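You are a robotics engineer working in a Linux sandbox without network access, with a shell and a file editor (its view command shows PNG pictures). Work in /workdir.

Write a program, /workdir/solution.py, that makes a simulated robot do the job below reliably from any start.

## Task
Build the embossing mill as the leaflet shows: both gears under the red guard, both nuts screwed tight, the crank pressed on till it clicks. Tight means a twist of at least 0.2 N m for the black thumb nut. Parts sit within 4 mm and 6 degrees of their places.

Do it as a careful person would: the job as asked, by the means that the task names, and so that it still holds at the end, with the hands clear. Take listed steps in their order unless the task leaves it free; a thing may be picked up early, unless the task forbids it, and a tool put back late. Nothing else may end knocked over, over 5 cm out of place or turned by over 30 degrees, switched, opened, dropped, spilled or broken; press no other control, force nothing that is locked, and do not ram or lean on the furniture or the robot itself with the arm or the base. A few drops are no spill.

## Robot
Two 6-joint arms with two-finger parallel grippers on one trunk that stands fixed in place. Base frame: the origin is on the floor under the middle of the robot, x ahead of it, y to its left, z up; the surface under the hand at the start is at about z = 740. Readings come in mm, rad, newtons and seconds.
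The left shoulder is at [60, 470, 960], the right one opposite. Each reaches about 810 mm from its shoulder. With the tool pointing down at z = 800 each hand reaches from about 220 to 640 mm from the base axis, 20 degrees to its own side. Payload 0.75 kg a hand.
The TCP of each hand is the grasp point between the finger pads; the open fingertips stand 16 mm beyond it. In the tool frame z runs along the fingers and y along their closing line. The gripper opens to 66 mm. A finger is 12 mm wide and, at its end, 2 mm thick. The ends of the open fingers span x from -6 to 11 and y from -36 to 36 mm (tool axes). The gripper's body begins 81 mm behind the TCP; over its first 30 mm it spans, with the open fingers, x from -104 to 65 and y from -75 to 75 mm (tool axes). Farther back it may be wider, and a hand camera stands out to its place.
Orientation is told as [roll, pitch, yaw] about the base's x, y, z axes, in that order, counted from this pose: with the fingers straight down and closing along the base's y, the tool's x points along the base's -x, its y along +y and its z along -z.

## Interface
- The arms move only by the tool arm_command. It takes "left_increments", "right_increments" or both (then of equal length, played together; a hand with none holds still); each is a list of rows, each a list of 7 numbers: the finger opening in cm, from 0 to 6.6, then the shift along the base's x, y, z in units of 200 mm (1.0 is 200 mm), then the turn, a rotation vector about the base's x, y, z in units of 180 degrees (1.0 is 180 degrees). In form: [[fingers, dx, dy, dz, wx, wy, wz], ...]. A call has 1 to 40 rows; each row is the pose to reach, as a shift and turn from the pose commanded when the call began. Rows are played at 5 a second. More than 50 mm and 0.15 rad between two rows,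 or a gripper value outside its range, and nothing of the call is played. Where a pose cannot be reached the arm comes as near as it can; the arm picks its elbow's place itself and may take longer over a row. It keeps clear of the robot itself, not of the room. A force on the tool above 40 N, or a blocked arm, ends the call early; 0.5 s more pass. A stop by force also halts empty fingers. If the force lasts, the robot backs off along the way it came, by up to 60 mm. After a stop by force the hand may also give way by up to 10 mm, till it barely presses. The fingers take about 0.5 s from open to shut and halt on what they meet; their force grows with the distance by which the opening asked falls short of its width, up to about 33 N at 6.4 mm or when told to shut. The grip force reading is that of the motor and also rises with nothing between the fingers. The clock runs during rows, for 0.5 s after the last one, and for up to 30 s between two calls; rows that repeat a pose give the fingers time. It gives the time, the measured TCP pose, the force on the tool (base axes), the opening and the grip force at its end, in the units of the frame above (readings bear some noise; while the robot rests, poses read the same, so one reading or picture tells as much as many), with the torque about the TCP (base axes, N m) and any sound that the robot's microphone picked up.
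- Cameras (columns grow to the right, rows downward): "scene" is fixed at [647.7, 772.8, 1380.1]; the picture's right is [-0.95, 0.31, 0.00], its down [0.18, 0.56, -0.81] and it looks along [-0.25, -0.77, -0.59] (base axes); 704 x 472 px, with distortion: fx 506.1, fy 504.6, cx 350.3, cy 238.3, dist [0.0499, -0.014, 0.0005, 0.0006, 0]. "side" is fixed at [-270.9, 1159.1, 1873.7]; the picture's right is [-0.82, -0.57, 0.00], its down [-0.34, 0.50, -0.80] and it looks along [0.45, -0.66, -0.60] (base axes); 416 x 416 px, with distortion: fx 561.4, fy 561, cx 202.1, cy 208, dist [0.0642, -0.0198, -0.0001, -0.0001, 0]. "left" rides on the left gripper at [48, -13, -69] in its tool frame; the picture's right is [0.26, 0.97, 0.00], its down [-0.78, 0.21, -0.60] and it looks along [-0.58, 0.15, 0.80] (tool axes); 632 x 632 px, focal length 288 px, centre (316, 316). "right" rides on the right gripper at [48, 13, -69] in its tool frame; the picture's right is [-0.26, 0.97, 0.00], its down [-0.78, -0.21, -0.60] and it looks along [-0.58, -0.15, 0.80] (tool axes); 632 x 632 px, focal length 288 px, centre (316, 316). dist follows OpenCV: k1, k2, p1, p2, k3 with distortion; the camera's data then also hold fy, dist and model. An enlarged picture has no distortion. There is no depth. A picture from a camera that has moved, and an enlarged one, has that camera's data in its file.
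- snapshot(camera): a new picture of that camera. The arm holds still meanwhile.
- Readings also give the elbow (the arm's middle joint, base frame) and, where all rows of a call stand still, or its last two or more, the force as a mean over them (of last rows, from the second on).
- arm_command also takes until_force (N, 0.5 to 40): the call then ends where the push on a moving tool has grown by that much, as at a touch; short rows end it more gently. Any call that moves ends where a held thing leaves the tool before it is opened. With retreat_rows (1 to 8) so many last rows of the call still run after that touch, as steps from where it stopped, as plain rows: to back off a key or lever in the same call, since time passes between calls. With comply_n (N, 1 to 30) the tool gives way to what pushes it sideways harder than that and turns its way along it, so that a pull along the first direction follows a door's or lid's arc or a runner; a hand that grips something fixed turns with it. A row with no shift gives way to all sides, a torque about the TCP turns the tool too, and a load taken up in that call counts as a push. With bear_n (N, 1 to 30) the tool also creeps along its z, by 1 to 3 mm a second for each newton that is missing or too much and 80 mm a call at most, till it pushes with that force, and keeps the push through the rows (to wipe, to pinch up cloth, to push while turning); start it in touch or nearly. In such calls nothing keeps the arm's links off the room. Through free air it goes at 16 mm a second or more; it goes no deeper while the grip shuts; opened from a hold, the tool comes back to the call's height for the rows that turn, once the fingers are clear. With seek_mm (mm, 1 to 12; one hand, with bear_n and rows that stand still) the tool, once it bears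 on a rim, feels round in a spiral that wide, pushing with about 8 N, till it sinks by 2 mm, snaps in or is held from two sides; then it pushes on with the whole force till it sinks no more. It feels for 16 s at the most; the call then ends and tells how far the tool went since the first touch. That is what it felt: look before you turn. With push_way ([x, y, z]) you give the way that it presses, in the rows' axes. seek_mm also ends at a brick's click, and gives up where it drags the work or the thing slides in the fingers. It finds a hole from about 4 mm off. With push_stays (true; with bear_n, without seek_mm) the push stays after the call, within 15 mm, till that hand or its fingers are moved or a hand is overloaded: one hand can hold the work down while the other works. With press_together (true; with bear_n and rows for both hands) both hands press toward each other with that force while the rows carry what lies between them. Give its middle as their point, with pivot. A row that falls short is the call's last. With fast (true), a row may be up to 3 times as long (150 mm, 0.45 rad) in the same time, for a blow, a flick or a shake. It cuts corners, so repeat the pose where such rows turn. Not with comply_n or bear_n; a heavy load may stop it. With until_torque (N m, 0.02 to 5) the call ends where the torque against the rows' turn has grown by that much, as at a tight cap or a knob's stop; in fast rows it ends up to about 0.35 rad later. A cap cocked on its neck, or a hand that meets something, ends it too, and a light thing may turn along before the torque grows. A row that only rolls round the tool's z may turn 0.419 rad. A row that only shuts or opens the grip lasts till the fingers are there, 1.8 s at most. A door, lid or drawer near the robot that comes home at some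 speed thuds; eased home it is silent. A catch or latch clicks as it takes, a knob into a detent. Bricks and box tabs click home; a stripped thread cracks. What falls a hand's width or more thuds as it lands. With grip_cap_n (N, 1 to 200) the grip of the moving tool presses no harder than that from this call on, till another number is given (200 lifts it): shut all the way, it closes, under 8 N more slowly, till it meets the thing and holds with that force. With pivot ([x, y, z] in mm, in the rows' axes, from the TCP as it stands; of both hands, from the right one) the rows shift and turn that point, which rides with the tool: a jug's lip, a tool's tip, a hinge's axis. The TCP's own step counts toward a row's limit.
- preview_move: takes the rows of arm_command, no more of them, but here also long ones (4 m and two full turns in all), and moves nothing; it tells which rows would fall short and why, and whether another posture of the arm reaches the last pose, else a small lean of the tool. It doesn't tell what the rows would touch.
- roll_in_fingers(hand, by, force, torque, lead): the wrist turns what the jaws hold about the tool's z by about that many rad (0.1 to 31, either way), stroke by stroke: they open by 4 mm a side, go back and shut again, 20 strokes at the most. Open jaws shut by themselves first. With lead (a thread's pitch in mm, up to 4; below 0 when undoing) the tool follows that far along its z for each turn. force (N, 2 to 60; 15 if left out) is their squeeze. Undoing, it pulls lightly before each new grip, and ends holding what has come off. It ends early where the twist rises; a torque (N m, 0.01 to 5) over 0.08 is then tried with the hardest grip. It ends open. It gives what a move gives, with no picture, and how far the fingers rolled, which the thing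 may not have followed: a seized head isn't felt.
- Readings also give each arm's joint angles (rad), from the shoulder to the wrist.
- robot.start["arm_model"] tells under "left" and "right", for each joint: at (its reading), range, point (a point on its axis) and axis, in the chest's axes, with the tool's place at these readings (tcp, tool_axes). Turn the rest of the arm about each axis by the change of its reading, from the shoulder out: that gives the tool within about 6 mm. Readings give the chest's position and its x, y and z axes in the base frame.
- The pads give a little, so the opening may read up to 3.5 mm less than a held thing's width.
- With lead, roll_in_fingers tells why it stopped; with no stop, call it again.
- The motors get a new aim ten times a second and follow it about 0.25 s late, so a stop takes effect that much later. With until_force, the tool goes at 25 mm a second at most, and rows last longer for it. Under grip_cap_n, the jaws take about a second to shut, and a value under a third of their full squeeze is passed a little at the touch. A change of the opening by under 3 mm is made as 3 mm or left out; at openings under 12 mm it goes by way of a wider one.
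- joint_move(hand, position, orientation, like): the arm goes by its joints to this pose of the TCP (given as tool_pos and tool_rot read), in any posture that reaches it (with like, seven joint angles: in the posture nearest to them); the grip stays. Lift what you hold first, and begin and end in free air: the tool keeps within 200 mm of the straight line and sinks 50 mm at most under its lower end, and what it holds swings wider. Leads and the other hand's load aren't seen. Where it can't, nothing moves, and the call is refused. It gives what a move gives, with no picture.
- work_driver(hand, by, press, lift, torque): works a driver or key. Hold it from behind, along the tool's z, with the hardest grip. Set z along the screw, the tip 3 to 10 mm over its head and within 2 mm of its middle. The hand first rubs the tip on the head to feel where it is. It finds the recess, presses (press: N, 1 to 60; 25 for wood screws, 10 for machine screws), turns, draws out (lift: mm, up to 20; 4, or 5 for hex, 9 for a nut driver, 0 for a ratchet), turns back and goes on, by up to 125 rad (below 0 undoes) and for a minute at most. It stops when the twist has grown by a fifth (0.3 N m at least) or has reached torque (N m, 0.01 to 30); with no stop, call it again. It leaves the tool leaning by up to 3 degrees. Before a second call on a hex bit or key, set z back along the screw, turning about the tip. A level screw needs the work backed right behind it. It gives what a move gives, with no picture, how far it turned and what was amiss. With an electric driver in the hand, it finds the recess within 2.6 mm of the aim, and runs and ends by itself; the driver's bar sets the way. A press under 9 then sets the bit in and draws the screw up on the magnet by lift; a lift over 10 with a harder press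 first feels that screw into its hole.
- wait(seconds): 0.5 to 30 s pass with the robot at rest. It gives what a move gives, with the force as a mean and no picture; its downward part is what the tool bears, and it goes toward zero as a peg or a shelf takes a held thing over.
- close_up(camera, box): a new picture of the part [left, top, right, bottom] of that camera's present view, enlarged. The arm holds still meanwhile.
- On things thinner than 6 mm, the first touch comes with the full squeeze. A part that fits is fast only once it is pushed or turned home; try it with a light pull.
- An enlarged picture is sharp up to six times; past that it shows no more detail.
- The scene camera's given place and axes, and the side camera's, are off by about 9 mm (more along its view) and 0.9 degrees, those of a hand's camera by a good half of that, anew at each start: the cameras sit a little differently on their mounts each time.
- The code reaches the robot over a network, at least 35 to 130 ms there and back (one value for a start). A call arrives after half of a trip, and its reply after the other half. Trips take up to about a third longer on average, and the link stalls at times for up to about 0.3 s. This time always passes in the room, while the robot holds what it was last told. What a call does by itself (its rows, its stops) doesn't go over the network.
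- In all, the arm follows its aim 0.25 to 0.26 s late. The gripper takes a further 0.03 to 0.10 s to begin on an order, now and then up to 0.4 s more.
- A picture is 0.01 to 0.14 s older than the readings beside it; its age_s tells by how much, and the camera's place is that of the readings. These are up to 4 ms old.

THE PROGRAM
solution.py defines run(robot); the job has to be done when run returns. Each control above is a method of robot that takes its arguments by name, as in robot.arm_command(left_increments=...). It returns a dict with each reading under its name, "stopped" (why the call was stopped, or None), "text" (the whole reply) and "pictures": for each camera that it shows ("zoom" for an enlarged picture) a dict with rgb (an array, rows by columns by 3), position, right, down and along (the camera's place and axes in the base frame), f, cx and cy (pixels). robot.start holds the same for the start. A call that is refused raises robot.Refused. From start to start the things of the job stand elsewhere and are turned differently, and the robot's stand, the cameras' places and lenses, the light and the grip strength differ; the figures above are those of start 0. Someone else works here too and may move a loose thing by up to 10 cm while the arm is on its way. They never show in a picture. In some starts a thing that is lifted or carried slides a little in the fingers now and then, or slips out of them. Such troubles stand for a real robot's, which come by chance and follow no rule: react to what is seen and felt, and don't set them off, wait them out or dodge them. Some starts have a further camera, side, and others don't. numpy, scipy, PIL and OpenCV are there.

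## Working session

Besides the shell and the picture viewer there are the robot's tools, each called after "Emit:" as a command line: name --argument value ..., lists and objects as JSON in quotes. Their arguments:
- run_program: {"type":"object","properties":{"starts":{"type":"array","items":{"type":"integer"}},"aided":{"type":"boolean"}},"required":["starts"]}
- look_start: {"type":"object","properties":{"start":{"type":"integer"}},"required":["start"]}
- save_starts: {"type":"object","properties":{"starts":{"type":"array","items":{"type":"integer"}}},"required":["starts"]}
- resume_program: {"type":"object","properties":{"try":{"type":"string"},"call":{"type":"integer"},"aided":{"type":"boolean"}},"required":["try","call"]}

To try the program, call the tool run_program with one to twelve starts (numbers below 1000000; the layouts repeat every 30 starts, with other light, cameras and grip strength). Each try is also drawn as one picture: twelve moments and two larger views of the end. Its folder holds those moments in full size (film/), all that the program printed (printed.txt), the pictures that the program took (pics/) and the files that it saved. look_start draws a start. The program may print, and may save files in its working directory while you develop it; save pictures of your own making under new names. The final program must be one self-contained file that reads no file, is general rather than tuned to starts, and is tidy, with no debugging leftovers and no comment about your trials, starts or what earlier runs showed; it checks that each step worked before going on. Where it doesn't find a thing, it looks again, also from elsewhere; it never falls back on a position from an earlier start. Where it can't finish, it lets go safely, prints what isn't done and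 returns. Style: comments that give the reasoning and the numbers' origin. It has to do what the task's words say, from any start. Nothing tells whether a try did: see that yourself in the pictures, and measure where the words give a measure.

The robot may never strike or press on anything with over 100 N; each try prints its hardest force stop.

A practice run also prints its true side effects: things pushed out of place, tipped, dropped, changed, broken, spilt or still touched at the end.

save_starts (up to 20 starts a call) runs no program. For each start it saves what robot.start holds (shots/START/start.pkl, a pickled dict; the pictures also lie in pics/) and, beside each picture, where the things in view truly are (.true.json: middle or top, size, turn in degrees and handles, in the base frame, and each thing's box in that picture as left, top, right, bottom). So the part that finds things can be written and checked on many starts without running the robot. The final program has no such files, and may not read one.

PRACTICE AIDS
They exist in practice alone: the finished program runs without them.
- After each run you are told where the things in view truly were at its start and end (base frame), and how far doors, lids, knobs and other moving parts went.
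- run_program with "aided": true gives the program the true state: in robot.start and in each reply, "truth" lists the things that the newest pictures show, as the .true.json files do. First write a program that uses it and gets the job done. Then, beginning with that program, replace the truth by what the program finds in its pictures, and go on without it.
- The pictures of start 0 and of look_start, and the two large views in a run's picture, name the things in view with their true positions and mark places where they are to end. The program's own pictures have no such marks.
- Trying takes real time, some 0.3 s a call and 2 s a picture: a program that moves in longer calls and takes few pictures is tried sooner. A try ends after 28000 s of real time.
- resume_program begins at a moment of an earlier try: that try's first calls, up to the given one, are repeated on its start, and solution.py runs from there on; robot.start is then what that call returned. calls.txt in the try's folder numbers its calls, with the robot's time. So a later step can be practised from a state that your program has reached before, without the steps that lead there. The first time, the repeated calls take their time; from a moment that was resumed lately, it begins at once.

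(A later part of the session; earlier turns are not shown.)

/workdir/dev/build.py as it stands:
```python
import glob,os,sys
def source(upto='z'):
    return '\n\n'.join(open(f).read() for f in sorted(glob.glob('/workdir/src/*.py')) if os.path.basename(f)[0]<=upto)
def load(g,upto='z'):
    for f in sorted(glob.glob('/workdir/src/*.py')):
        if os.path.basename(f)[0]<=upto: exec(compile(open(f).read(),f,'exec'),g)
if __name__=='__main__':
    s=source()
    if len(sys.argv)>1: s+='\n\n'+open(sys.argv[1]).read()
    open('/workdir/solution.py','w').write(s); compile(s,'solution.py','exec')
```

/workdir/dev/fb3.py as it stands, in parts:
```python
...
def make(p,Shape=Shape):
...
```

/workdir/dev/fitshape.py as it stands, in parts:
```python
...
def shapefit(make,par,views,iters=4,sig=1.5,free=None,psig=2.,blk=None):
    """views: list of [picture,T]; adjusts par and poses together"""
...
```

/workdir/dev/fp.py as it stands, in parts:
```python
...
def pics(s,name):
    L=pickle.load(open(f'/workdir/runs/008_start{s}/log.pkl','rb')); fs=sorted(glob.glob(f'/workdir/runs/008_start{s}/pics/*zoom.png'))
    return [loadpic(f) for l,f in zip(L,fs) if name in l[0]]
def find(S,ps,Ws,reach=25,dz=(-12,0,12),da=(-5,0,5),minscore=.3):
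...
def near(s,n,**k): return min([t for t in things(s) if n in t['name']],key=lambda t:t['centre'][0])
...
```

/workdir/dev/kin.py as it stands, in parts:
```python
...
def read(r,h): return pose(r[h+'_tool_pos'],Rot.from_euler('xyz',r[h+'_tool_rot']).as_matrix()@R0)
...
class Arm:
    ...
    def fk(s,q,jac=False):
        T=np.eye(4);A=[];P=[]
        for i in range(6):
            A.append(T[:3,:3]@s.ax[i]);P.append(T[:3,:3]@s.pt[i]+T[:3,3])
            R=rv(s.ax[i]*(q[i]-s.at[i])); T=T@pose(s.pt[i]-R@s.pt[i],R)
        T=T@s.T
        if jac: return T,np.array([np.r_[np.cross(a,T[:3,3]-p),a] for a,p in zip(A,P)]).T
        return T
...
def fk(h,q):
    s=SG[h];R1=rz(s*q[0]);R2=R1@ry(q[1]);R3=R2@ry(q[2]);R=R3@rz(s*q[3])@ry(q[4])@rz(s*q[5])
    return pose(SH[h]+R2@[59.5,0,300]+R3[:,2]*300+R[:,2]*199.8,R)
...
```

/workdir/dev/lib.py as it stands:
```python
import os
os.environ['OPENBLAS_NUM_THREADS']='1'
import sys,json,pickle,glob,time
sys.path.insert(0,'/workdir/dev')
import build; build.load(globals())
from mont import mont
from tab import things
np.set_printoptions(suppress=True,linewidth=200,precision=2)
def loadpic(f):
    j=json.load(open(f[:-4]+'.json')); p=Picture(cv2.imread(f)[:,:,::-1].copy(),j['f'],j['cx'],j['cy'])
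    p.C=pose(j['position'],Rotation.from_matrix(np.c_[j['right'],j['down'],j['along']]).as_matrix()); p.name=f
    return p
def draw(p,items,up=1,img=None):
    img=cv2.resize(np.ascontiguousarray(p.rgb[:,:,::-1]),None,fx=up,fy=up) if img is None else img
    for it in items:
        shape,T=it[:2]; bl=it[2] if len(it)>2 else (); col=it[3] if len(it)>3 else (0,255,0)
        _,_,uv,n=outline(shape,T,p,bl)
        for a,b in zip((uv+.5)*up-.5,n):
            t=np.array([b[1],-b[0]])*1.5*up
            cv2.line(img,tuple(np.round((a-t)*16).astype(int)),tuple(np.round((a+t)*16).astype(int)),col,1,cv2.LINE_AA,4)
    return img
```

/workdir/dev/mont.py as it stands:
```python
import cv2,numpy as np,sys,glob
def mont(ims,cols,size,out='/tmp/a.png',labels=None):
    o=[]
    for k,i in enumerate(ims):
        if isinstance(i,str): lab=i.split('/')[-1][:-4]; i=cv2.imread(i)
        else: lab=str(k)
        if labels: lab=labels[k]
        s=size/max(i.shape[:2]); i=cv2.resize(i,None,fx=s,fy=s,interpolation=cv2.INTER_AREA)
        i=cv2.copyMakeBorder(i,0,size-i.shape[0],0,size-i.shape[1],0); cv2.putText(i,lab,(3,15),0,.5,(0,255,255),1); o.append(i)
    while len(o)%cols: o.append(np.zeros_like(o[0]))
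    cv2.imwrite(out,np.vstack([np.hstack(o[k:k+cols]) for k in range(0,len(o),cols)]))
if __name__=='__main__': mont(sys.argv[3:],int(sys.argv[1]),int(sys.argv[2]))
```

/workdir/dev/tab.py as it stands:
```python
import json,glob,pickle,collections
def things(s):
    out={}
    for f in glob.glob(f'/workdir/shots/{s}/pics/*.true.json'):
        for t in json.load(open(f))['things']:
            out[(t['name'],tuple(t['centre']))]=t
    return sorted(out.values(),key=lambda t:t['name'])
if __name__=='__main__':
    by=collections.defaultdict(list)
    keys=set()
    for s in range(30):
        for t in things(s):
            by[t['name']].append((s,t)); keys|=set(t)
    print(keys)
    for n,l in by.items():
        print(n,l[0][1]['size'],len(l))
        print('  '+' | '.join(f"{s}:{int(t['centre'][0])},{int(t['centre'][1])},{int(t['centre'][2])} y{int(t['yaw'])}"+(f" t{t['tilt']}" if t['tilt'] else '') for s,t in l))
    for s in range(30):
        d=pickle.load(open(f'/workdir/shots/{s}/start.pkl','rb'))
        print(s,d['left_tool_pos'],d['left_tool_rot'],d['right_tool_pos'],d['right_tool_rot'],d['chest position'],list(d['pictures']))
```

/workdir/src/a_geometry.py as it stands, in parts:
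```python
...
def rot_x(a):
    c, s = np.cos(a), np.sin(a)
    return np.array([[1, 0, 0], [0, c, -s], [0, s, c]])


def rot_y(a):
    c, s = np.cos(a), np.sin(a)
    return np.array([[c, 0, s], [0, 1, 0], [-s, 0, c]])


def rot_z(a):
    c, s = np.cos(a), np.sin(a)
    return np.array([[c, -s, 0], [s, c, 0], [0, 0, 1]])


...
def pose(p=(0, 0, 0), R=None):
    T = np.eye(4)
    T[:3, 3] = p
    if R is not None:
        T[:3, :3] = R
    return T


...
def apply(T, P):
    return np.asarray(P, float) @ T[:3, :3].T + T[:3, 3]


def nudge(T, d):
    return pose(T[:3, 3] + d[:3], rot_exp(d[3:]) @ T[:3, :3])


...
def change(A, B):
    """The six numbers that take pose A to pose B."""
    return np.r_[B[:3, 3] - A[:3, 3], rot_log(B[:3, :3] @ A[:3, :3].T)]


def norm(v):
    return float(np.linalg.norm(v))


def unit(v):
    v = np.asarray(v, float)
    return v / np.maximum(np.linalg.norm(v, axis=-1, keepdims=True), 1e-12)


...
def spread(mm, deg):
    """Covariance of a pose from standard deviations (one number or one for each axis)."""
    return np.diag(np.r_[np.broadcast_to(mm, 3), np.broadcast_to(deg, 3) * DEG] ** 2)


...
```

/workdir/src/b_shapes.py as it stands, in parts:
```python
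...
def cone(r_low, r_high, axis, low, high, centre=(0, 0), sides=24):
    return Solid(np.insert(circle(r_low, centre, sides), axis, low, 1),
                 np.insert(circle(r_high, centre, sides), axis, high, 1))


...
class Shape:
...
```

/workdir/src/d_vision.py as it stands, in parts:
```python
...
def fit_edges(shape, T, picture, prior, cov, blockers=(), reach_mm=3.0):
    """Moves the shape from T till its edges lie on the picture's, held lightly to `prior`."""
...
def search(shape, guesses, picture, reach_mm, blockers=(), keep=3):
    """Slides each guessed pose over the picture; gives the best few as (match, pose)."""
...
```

View /tmp/a.png

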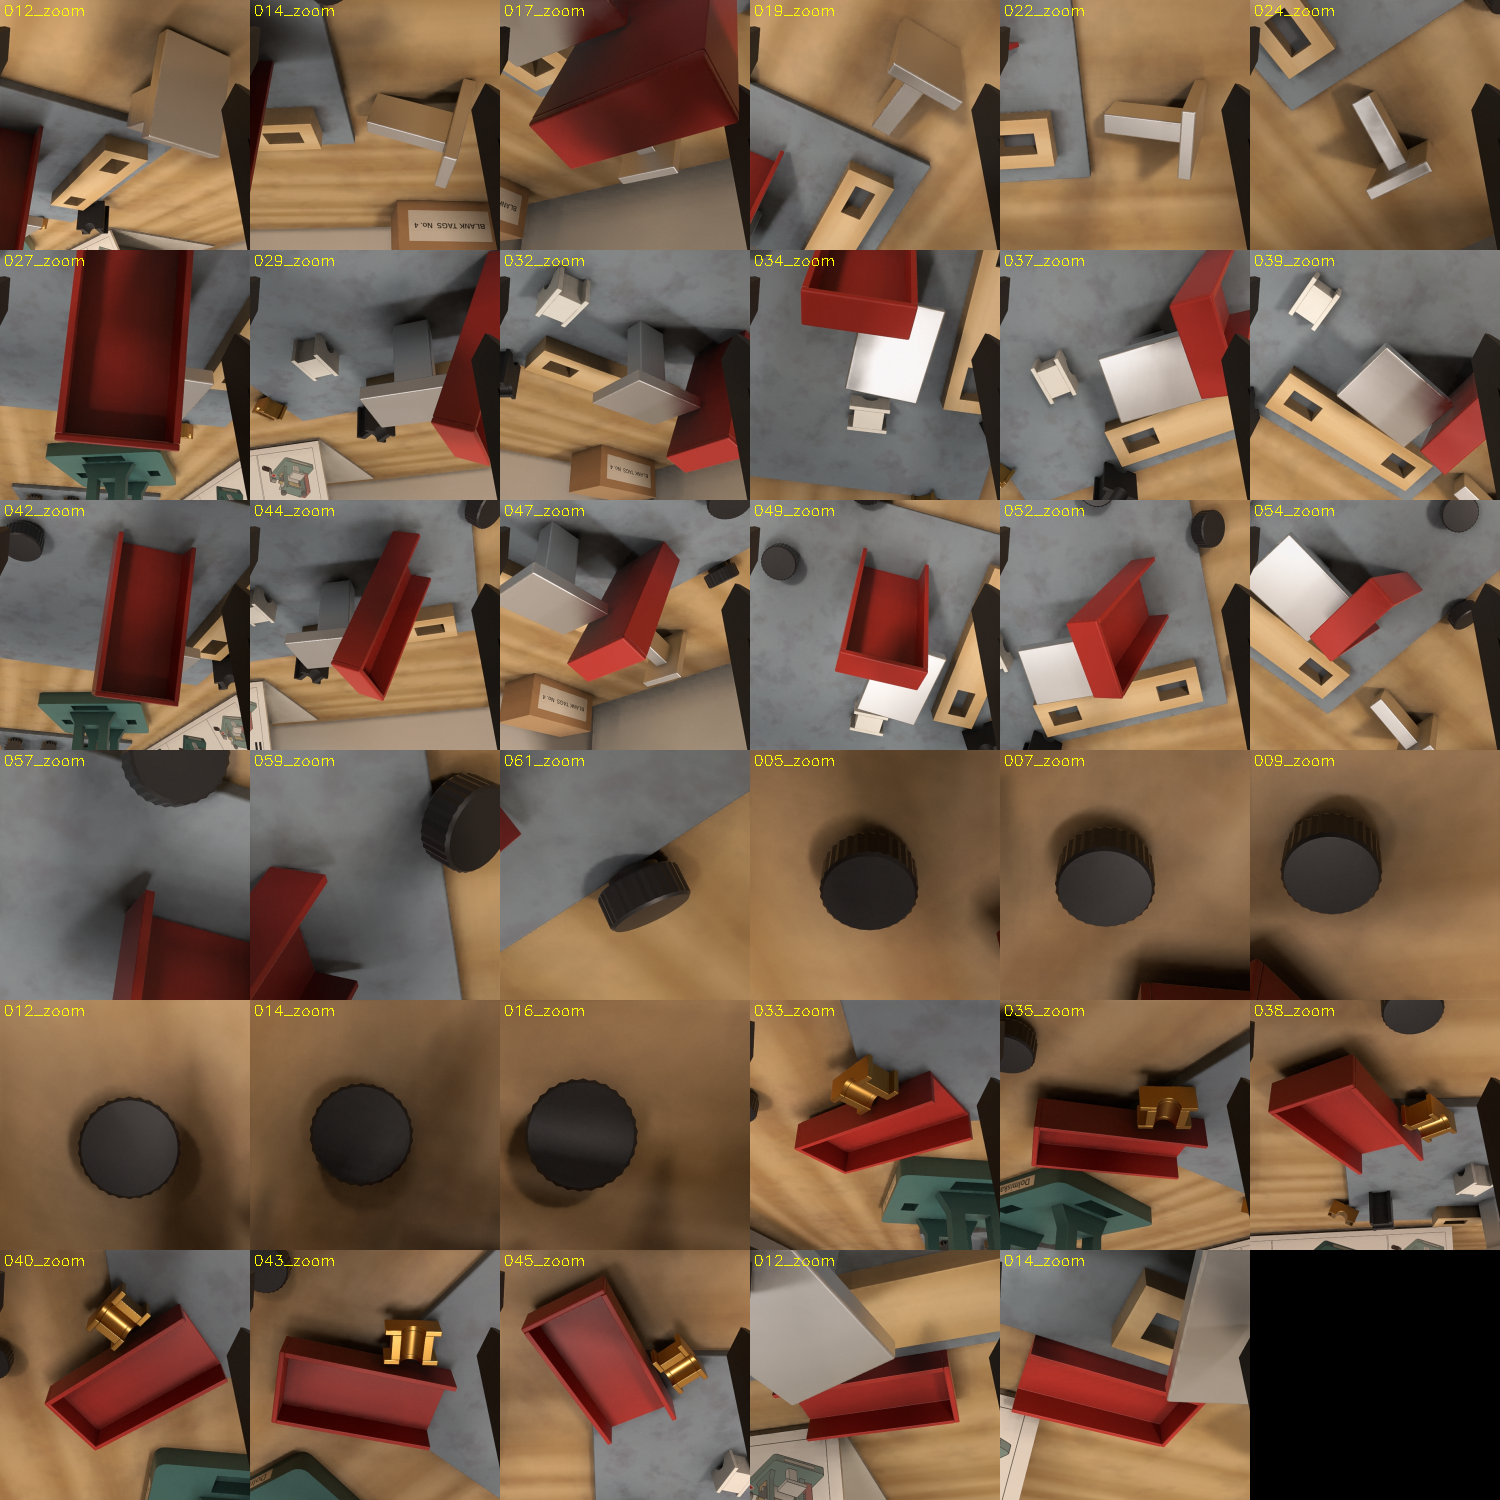

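```bash
cd /workdir/dev; cat > fp2.py <<'EOF'
from fp import *
import fp
def G(p): globals().update({'_'+k:v for k,v in p.items()})
def table(p,Shape=Shape):
    G(p)
    return Shape([box((-_L,_L),(_y0,_y1),(_z,_top)),box((-_sx,_sx),(-_sy,_sy),(0,_z))],step=1.5)
def guard(p,Shape=Shape):
    G(p)
    return Shape([box((-_D,_D),(-_W,_W),(0,_H))],[box((-_D+_b,_D),(-_W+_w,_W-_w),(0,_H-_t))],step=2)
def nut(p,Shape=Shape):
    G(p)
    return Shape([cone(_R,_R,2,0,_h,sides=32),cone(_R,_r,2,_h,_H,sides=32)],step=1)
w=sys.argv[1]
if w=='table':
    par=dict(L=29,y0=-22,y1=22,z=52,top=60,sx=11.5,sy=6.5); make=table; S=make(par); ps=pics(26,'tabl')
    ts=[t for t in things(26) if 'table' in t['name']]; print(ts)
    t=[t for t in ts if t['tilt']][0]
    views=find(S,[ps[i] for i in(0,1,3,4,5)],[pose(t['centre'],rot_z((t['yaw']+a)*DEG)@rot_x(t['tilt']*DEG))@pose(-S.middle) for a in(0,180)],da=(0,),minscore=.2)
    t=[t for t in ts if not t['tilt']][0]
    views+=find(S,[ps[i] for i in(7,8,11)],[pose(t['centre'],rot_z((t['yaw']+a)*DEG))@pose(-S.middle) for a in(0,)],minscore=.2)
    free=[k for k in par if k!='L']
if w=='guard':
    par=dict(D=9.5,W=25,H=99,b=2.5,w=2.5,t=2.5); make=guard; S=make(par); t=near(20,'guard'); print(t)
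    views=find(S,pics(20,'guard'),[pose(t['centre'],rot_z(a*DEG)@rot_x(s*np.pi/2))@pose(-S.middle) for a in range(0,360,15) for s in(1,)],da=(0,),dz=(0,))
    t=near(26,'guard')
    views+=find(S,pics(26,'guard'),[pose(t['centre'],rot_z((t['yaw']+a)*DEG)@rot_y(b*DEG))@pose(-S.middle) for a in(0,180) for b in(-20,-10,0,10,20)],dz=(0,))
    free=[k for k in par if k!='H']
if w=='nut':
    par=dict(R=13,h=13,H=14,r=12); make=nut; S=make(par); t=near(20,'nut')
    views=find(S,pics(20,'thu'),[pose(t['centre'])@pose(-S.middle)],da=(0,)); free=['h','H','r']
for sg in(4,3,2,1,.5): S=shapefit(make,par,views,3,sg,free,psig=4)
pickle.dump((par,[(p.name,T) for p,T in views]),open(f'/tmp/{w}.pkl','wb'))
mont([draw(p,[(S,T)]) for p,T in views][:8],4,316,out=f'/tmp/{w}.png')
EOF
for w in table guard nut; do echo $w; python3 fp2.py $w > /tmp/o; head -3 /tmp/o; tail -2 /tmp/o; done; python3 - <<'EOF'
import cv2,numpy as np
cv2.imwrite('/tmp/a.png',np.vstack([cv2.imread(f'/tmp/{w}.png')[:h] for w,h in (('table',632),('guard',316),('nut',316))]))
EOF
```

```text
table
[{'name': 'feed table', 'centre': [571.0, 441.0, 760.0], 'size': [58.0, 44.0, 60.0], 'yaw': 87.0, 'tilt': 71, 'foot_top_z': [723.0, 798.0], 'box': [452, 369, 470, 393]}, {'name': 'feed table', 'centre': [515.0, 288.0, 778.0], 'size': [58.0, 44.0, 60.0], 'yaw': -96.0, 'tilt': 0, 'foot_top_z': [748.0, 808.0], 'box': [360, 315, 403, 363]}]
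0.17 0.18 | 0.32 0.28 | 0.22 0.24 | 0.22 0.24 | 0.25 0.27 | 
0.28 0.4 | 0.41 0.67 | 0.5 0.85 | 
sig 0.5 score [0.34 0.22 0.25 0.28 0.39 0.79 0.76]
{'y0': -21.45, 'y1': 21.87, 'z': 51.46, 'top': 58.42, 'sx': 11.37, 'sy': 6.9}
guard
{'name': 'gear guard', 'centre': [401.0, 52.0, 757.0], 'size': [19.0, 50.0, 99.0], 'yaw': -142.0, 'tilt': 90, 'foot_top_z': [748.0, 767.0], 'box': [243, 156, 312, 261]}
0.25 0.32 | 0.34 0.56 | 0.27 0.43 | 0.25 0.4 | 0.3 0.44 | 0.22 0.33 | 
0.41 0.63 | 0.45 0.77 | 0.37 0.77 | 0.52 0.62 | 0.41 0.75 | 0.42 0.65 | 
sig 0.5 score [0.34 0.54 0.34 0.52 0.73 0.33 0.88 0.87 0.87 0.7  0.85 0.59]
{'D': 9.32, 'W': 25.13, 'b': 2.94, 'w': 2.93, 't': 2.62}
nut
0.53 0.52 | 0.56 0.5 | 0.51 0.44 | 0.57 0.51 | 0.54 0.54 | 0.47 0.48 | 
sig 4 score [0.66 0.64 0.47 0.85 0.55 0.45]
{'h': 11.84, 'H': 14.0, 'r': 12.0}
sig 0.5 score [0.68 0.7  0.72 0.89 0.55 0.45]
{'h': 12.56, 'H': 12.55, 'r': 13.0}
```

View /tmp/a.png

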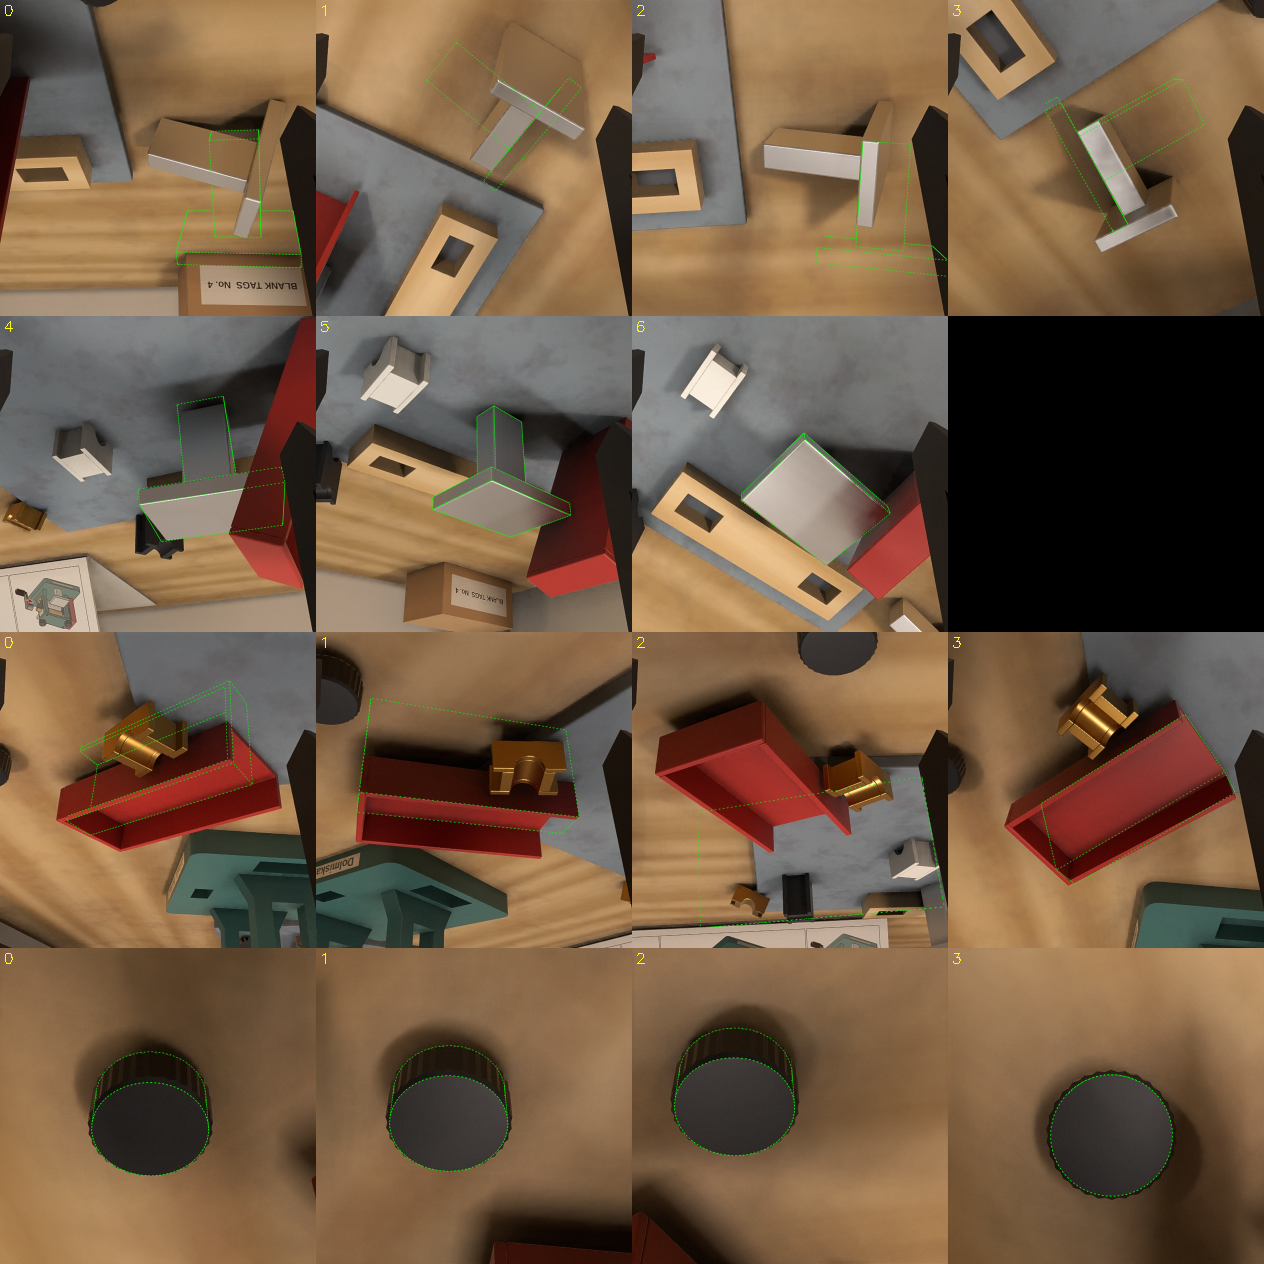

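```bash
cd /workdir/dev; sed -i "s/rot_z((t\['yaw'\]+a)\*DEG)@rot_x(t\['tilt'\]\*DEG))@pose(-S.middle) for a in(0,180)\],da=(0,)/rot_z((t['yaw']+a)*DEG)@rot_y(63*DEG))@pose(-S.middle) for a in range(0,360,15)],da=(0,),dz=(0,)/; s/rot_z(a\*DEG)@rot_x(s\*np.pi\/2))@pose(-S.middle) for a in range(0,360,15) for s in(1,)/rot_z(a*DEG)@rot_y(-np.pi\/2))@pose(-S.middle) for a in range(0,360,10) for s in(1,)/" fp2.py
sed -i "s/par=dict(R=13,h=13,H=14,r=12)/par=dict(R=12.8,h=12.5,H=14,r=12)/; s/^for sg in(4,3,2,1,.5)/for sg in(2,1,.5,.3)/" fp2.py
for w in table guard; do echo $w; python3 fp2.py $w > /tmp/o; head -3 /tmp/o | tail -2; tail -2 /tmp/o; done; python3 - <<'EOF'
import cv2,numpy as np
cv2.imwrite('/tmp/a.png',np.vstack([cv2.imread(f'/tmp/{w}.png')[:h] for w,h in (('table',316),('guard',316))]+[np.hstack([cv2.resize(cv2.imread(f'/workdir/runs/008_start20/pics/{k}_zoom.png')[130:530,110:510],(632,632)) for k in('007','012')])]))
EOF
```

```text
table
0.31 0.27 | 0.3 0.42 | 0.3 0.38 | 0.29 0.35 | 0.38 0.46 | 
0.28 0.4 | 0.41 0.67 | 0.5 0.85 | 
sig 0.3 score [0.68 0.44 0.38 0.33 0.6  0.42 0.77 0.8 ]
{'y0': -21.86, 'y1': 21.78, 'z': 52.68, 'top': 59.89, 'sx': 11.66, 'sy': 6.78}
guard
0.45 0.65 | 0.48 0.62 | 0.42 0.74 | 0.43 0.77 | 0.44 0.76 | 0.42 0.79 | 
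0.41 0.63 | 0.45 0.77 | 0.37 0.77 | 0.52 0.62 | 0.41 0.75 | 0.42 0.65 | 
sig 0.3 score [0.8  0.76 0.84 0.83 0.82 0.82 0.6  0.87 0.85 0.62 0.85 0.61]
{'D': 9.38, 'W': 25.1, 'b': 3.02, 'w': 2.82, 't': 2.66}
```

View /tmp/a.png

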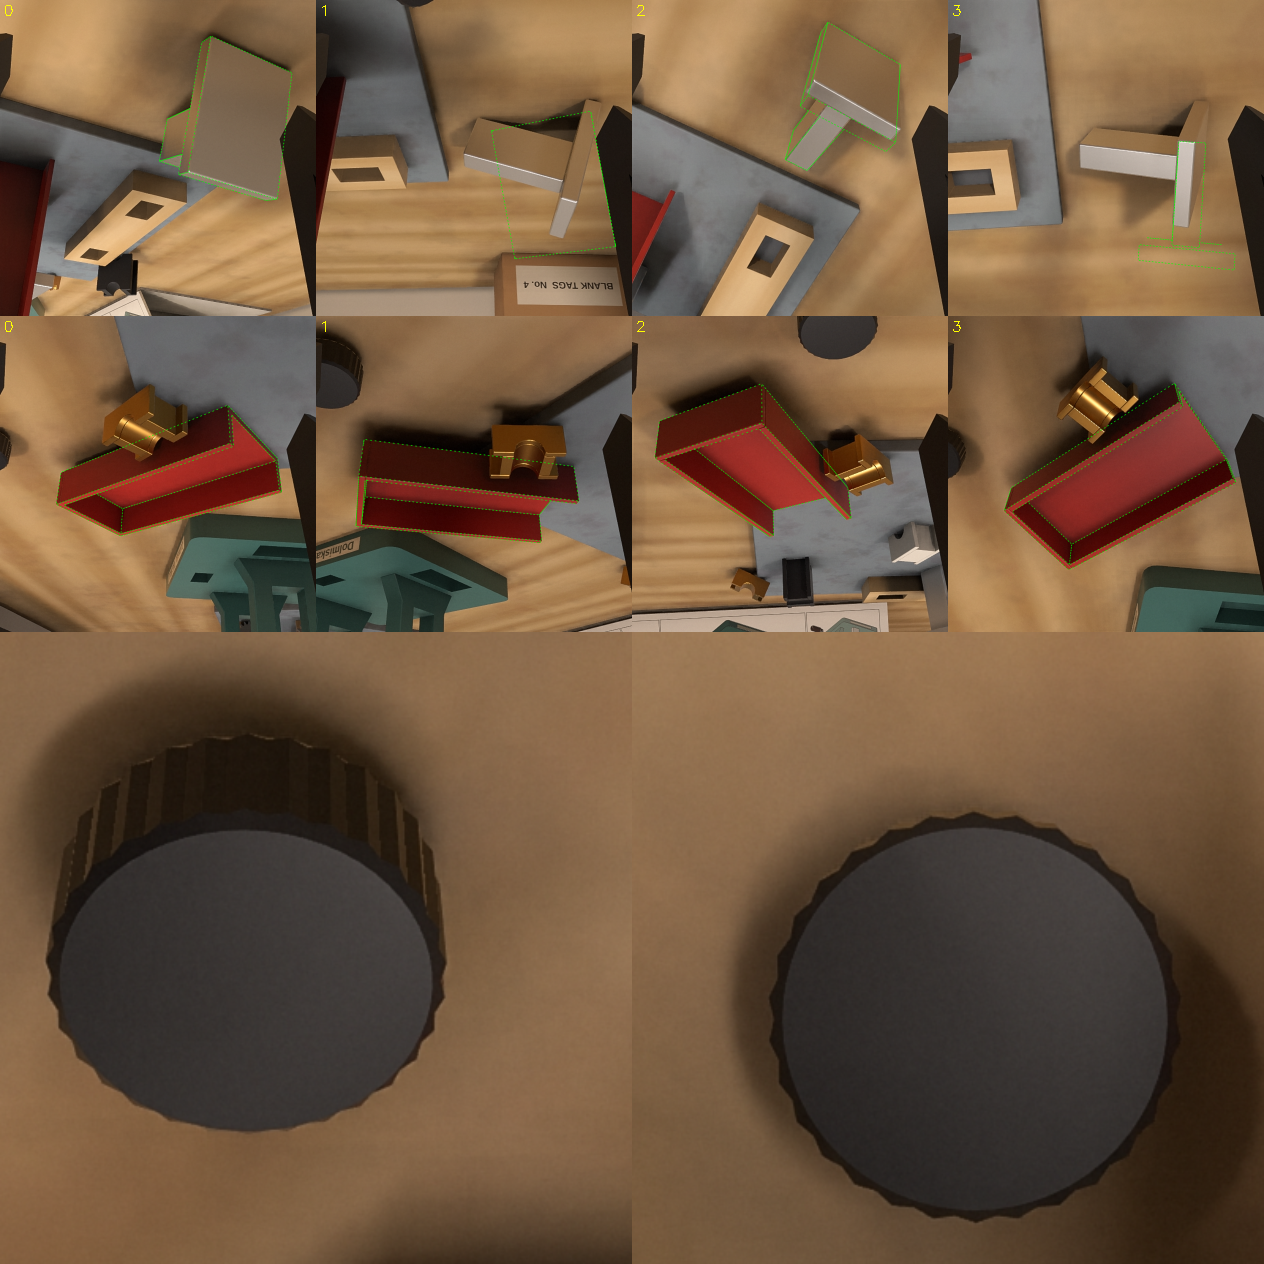

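```bash
cd /workdir; ls runs/008_start11/pics/*.png; cat runs/008_start11/printed.txt; python3 - <<'EOF'
import sys; sys.path.insert(0,'dev')
from lib import *
fs=[f for f in sorted(glob.glob('runs/008_start11/pics/*left.png'))][1:]+sorted(glob.glob('runs/008_start11/pics/*zoom.png'))[-5:]
mont([((cv2.imread(f)/255)**.5*255).astype(np.uint8) for f in fs],3,500)
EOF
```

```text
runs/008_start11/pics/000_left.png
runs/008_start11/pics/000_right.png
runs/008_start11/pics/000_scene.png
runs/008_start11/pics/000_side.png
runs/008_start11/pics/005_zoom.png
runs/008_start11/pics/007_zoom.png
runs/008_start11/pics/009_zoom.png
runs/008_start11/pics/012_zoom.png
runs/008_start11/pics/014_zoom.png
runs/008_start11/pics/018_left.png
runs/008_start11/pics/021_left.png
runs/008_start11/pics/025_left.png
runs/008_start11/pics/028_left.png
runs/008_start11/pics/034_right.png
runs/008_start11/pics/035_zoom.png
runs/008_start11/pics/039_right.png
runs/008_start11/pics/040_zoom.png
runs/008_start11/pics/045_right.png
runs/008_start11/pics/046_zoom.png
runs/008_start11/pics/051_right.png
runs/008_start11/pics/052_zoom.png
runs/008_start11/pics/057_right.png
runs/008_start11/pics/058_zoom.png
66.1
39.9
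20.1
0.0
```

View /tmp/a.png

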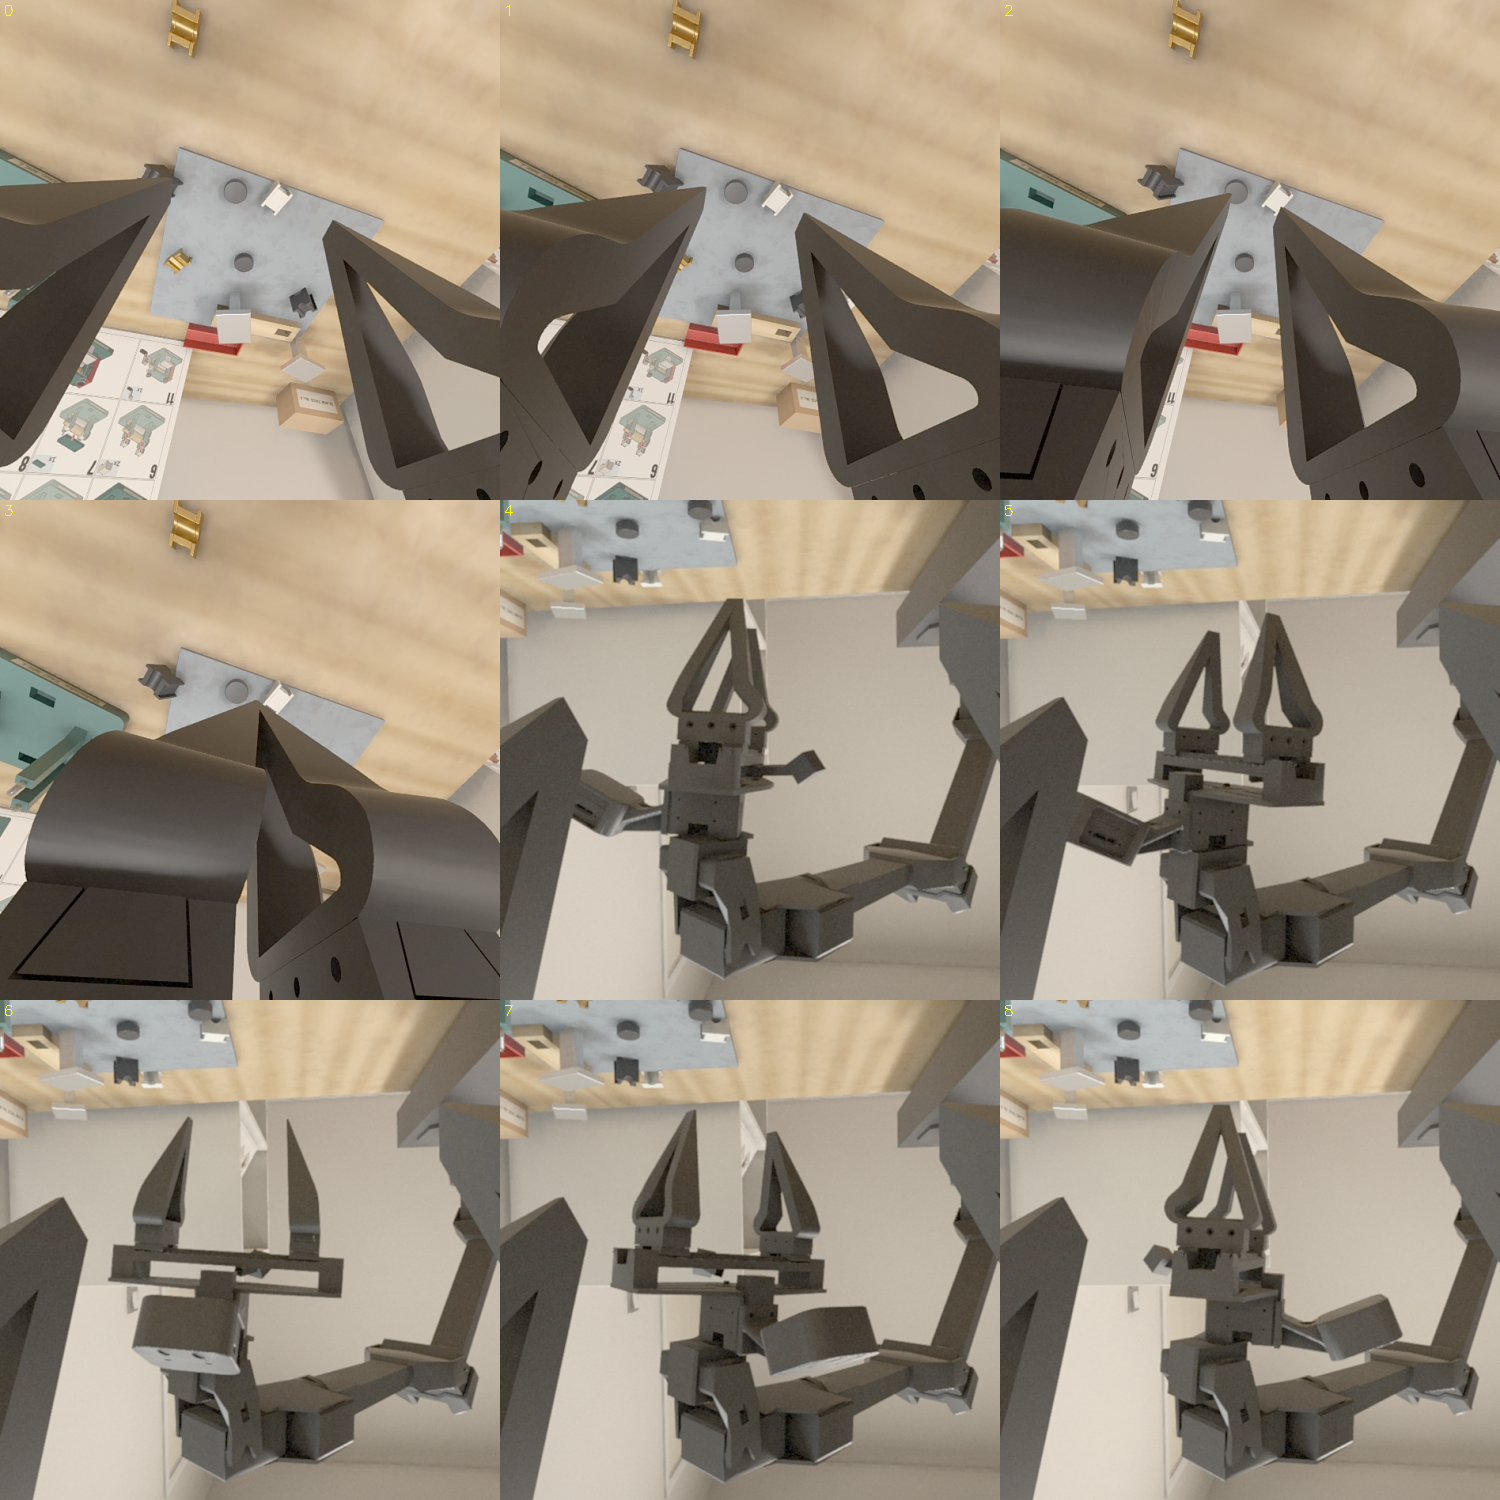

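```bash
cd /workdir; python3 - <<'EOF'
import sys; sys.path.insert(0,'dev')
from lib import *
import kin
for h in('left','right'):
    A=[]
    for s in range(30):
        d=pickle.load(open(f'shots/{s}/start.pkl','rb')); p=d['pictures'][h]
        C=pose(p['position'],np.c_[p['right'],p['down'],p['along']]); M=inv(kin.read(d,h))@C
        A.append(np.r_[M[:3,3],M[:3,2],M[:3,0],p['f'],p['cx'],p['rgb'].shape[0]])
    A=np.array(A); print(h,A.mean(0),'\n',A.std(0),'\n',A.min(0),'\n',A.max(0))
fs=[f for f in sorted(glob.glob('runs/008_start11/pics/*left.png'))][1:]
ims=[]
for f in fs[:2]:
    im=cv2.resize(((cv2.imread(f)[200:632]/255)**.45*255).astype(np.uint8),None,fx=2,fy=2,interpolation=cv2.INTER_CUBIC)
    for x in range(0,632,50): cv2.line(im,(2*x,0),(2*x,10),(0,0,255)); cv2.putText(im,str(x),(2*x,22),0,.4,(0,0,255))
    for y in range(200,632,50): cv2.line(im,(0,2*y-400),(10,2*y-400),(0,0,255)); cv2.putText(im,str(y),(10,2*y-400),0,.4,(0,0,255))
    ims.append(im)
cv2.imwrite('/tmp/a.png',np.vstack(ims))
EOF
```

```text
left [ 47.7  -12.63 -68.52  -0.58   0.15   0.8    0.26   0.97   0.   288.4  316.   632.  ] 
 [1.32 1.28 0.23 0.   0.   0.   0.   0.   0.   0.   0.   0.  ] 
 [ 45.76 -14.74 -68.91  -0.58   0.15   0.8    0.25   0.97  -0.   288.4  316.   632.  ] 
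 [ 49.85 -10.54 -67.96  -0.58   0.15   0.8    0.26   0.97   0.   288.4  316.   632.  ]
right [ 47.79  12.61 -70.39  -0.58  -0.15   0.8   -0.26   0.97  -0.   288.4  316.   632.  ] 
 [0.32 0.33 0.36 0.   0.   0.   0.   0.   0.   0.   0.   0.  ] 
 [ 47.15  11.96 -70.87  -0.58  -0.15   0.8   -0.26   0.97  -0.   288.4  316.   632.  ] 
 [ 48.27  13.25 -68.72  -0.57  -0.15   0.8   -0.25   0.97   0.   288.4  316.   632.  ]
```

View /tmp/a.png

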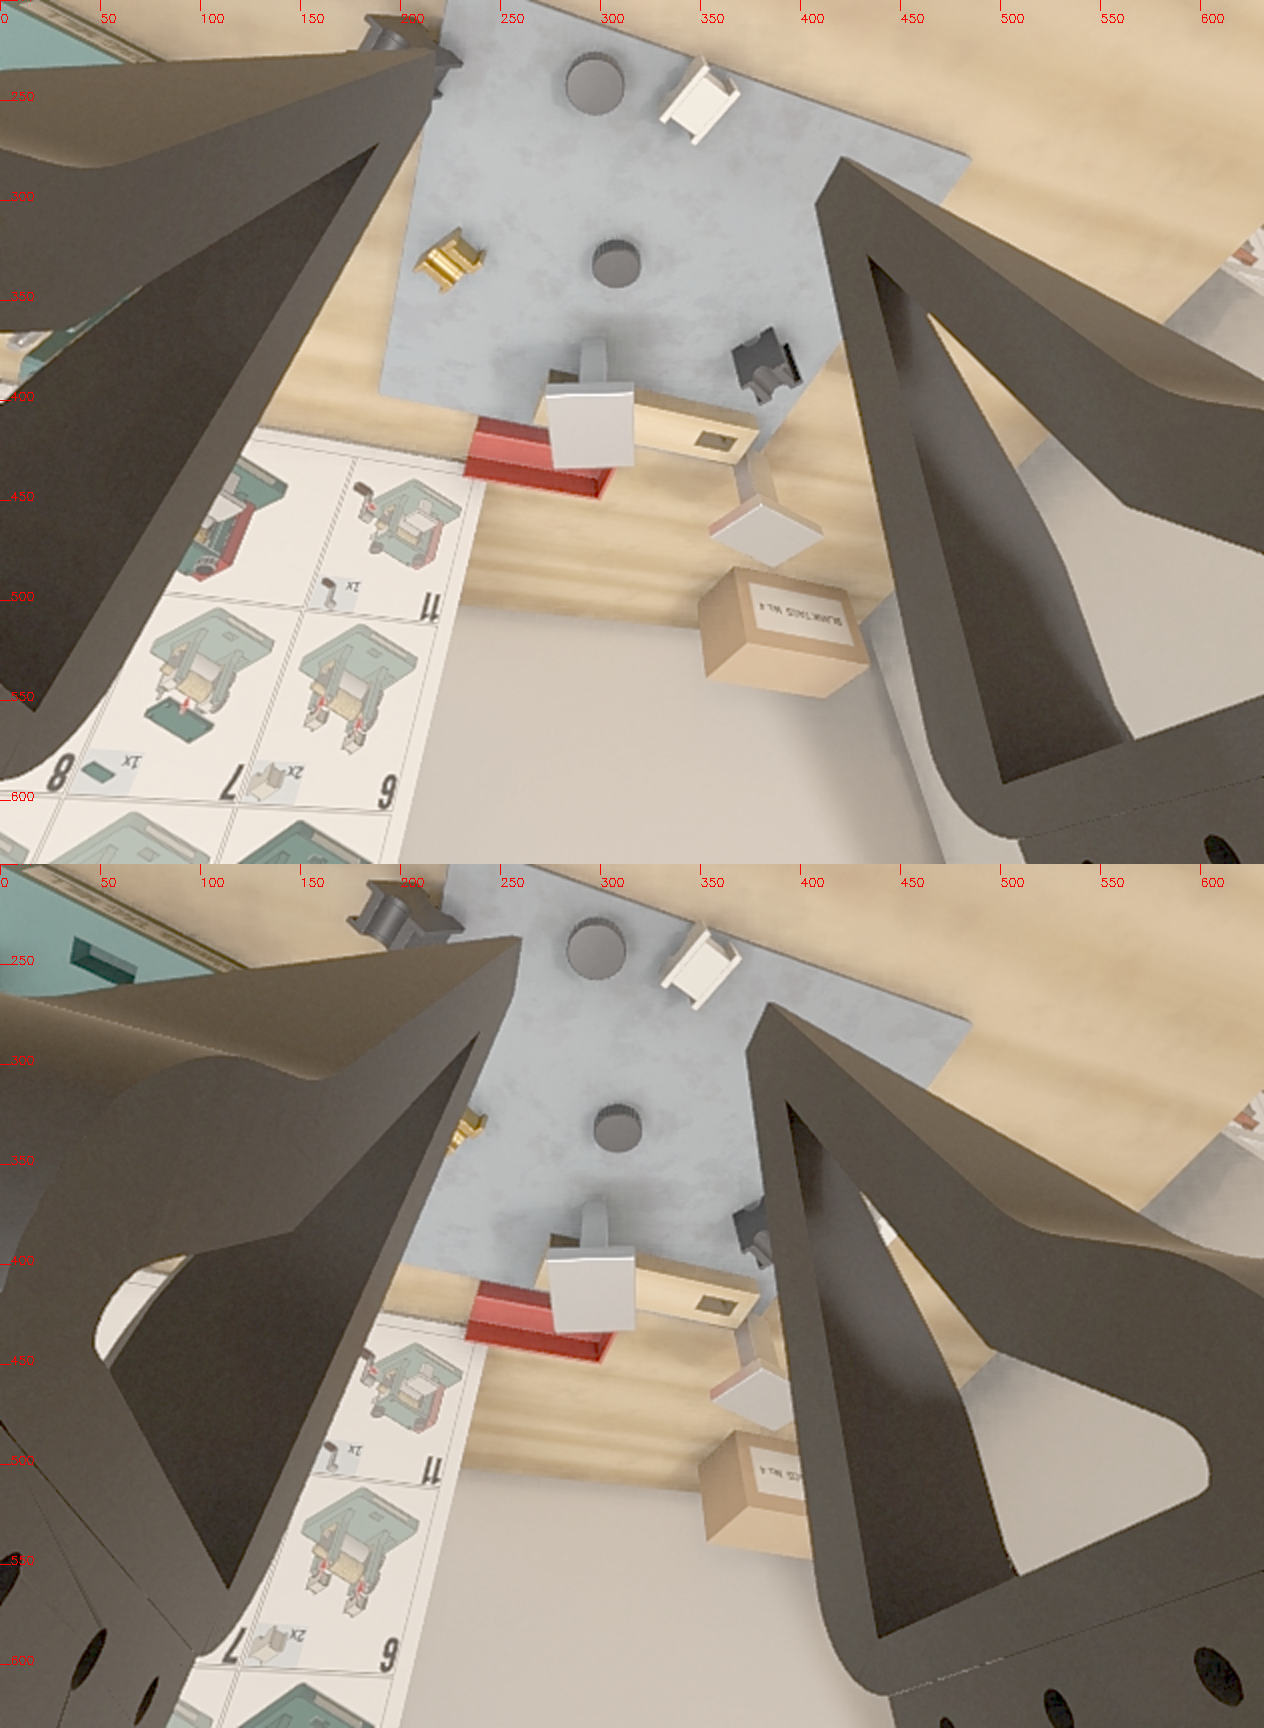

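```bash
cd /workdir; cat > dev/t2.py <<'EOF'
from lib import *
import kin
from scipy.optimize import least_squares
def mount(s):
    al=unit([-48,13*s,69.]); ri=unit([13*s,48,0.]); return pose([48,-13*s,-69],np.c_[ri,np.cross(al,ri),al])
M=mount(1)
O={'tip+':[(421,278),(385,269),(217,223),(260,236)],'tip-':[(407,302),(373,293),(216,252),(257,262)],'apex':[(434,327),(393,318),(188,272),(239,284)],
'base':[(501,592),(439,587),(17,555),(114,562)],'knee':[(563,453),(495,442),None,(147,383)],'end':[(466,570),(409,565),None,None],'oknee':[(583,394),(510,381),(45,283),(160,307)]}
def res(x):
    C=inv(nudge(M,x[:6])); r=list(x[:3]/4)+list(x[3:6]/.01)
    for i,k in enumerate(O):
        p=x[6+3*i:9+3*i]
        for uv,s,g in zip(O[k],(1,1,-1,-1),(66,40,66,40)):
            if uv: P=apply(C,[p[0],s*(p[1]+g/2),p[2]]); r+=list(P[:2]/P[2]*288.4+315.5-uv)
    return r
r=least_squares(res,np.zeros(6+3*len(O))); print(r.x[:3],r.x[3:6]/DEG,np.abs(r.fun).max())
for i,k in enumerate(O): print(k,r.x[6+3*i:9+3*i])
for h in('left','right'):
    A=[]
    for s in range(30):
        d=pickle.load(open(f'/workdir/shots/{s}/start.pkl','rb')); p=d['pictures'][h]
        C=pose(p['position'],np.c_[p['right'],p['down'],p['along']]); F=kin.fk(h,np.array(d[h+'_joint angles'])[kin.J])
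        A.append(np.r_[change(F@mount(1 if h=='left' else -1),C)[:3],change(F,kin.read(d,h))[:3],change(kin.read(d,h)@mount(1 if h=='left' else -1),C)*[1,1,1,57,57,57]])
    A=np.array(A); print(h,A.mean(0),'\n',A.std(0))
EOF
python3 dev/t2.py
```

```text
[-0.    0.65 -0.  ] [ 0.02 -0.   -0.12] 2.5016115719516847
tip+ [13.44  0.19 15.37]
tip- [ 4.08 -0.15 15.5 ]
apex [ 6.64  1.85 -2.6 ]
base [-12.84   6.77 -55.65]
knee [ 14.53   5.73 -43.96]
end [-19.23   5.56 -51.22]
oknee [ 23.05   5.99 -38.73]
left [ 0.39  0.34 -0.49  0.15 -0.    0.04  0.3   0.38 -0.48  0.21 -0.8  -0.32] 
 [1.3  1.25 0.32 0.24 0.24 0.34 1.32 1.28 0.23 0.06 0.05 0.06]
right [ 0.28 -0.22  1.35  0.1   0.11 -0.    0.22 -0.38  1.39 -0.21 -0.81  0.34] 
 [0.34 0.36 0.44 0.27 0.26 0.3  0.32 0.33 0.36 0.05 0.07 0.06]
```

```bash
cd /workdir/dev; cat > ff.py <<'EOF'
from fitshape import *
import kin
def G(p): globals().update({'_'+k:v for k,v in p.items()})
class Wire:
    """segments only"""
    def __init__(s,segs,step=1.5):
        s.corners=np.array(segs,float).reshape(-1,3); ends=[];share=[]
        for i in range(len(segs)):
            n=max(int(norm(s.corners[2*i]-s.corners[2*i+1])/step),2)
            for k in range(n): ends.append((2*i,2*i+1)); share.append((k+.5)/n)
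        s.ends=np.array(ends);s.share=np.array(share)[:,None]; a,b=s.corners[s.ends[:,0]],s.corners[s.ends[:,1]]
        s.points=a+(b-a)*s.share; s.along=unit(b-a); s.middle=np.zeros(3); s.radius=50; s.solids=[s]; s.cuts=[]
    def visible_edges(s,eye): return np.arange(len(s.points))
def segs(p,gap):
    G(p); out=[]
    for s in(1,-1):
        f=lambda x,z,t=0:(x,s*(gap/2+_y0+_k*(_zt-z)+_kx*x+t),z)
        out+=[(f(_xa,_zt),f(_xb,_zt)),(f(_xb,_zt),f(_xc,-46)),(f(_xa,_zt),f(_xd,-30)),(f(_xa,_zt,_t0),f(_xd,-30,_t1)),
              (f(_hx,_hz),f(_hb,-52)),(f(_hx,_hz),f(_hk,-40))]
    return out
par=dict(y0=0.,k=.1,kx=0.,zt=15.5,xa=8.4,xb=-1,xc=-22.4,xd=16.5,t0=1.,t1=13.,hx=1.6,hz=-2.6,hb=-16.5,hk=8.7)
def mount(s):
    al=unit([-.58,.15*s,.8]); ri=unit([13*s,48,0.]); return pose([48,-13*s,-69],np.c_[ri,np.cross(al,ri),al])
if __name__=='__main__':
    views=[]; S=Wire(segs(par,66)); sc=[]
    for s in range(30):
        for h in('left','right'):
            p=loadpic(f'/workdir/shots/{s}/pics/000_{h}.png'); T0=inv(mount(1 if h=='left' else -1))
            fs=[]
            m=search(S,[nudge(T0,np.r_[0,0,z,0,0,0]) for z in(-8,-4,0,4,8)],p,9)
            f=max([fit_edges(S,T,p,T0,spread(5,1.),reach_mm=4) for _,T in m],key=lambda f:f.score); views.append([p,f.T,h]); sc.append(f.score)
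    print(np.array(sc))
    pickle.dump([(p.name,T,h) for p,T,h in views],open('/tmp/fv.pkl','wb'))
    mont([draw(p,[(S,T)]) for p,T,h in views[:6]],3,500)
EOF
time python3 ff.py
```

```text
[0.52 0.54 0.56 0.47 0.52 0.37 0.5  0.48 0.56 0.47 0.59 0.49 0.51 0.5  0.57 0.48 0.54 0.54 0.58 0.48 0.57 0.5  0.54 0.44 0.59 0.53 0.55 0.48 0.55 0.53 0.54 0.46 0.54 0.46 0.58 0.52 0.57 0.5  0.55
 0.54 0.57 0.48 0.55 0.53 0.5  0.52 0.56 0.5  0.5  0.46 0.56 0.53 0.57 0.49 0.53 0.49 0.59 0.51 0.51 0.58]
real	0m3.615s
user	0m3.092s
sys	0m0.444s
```

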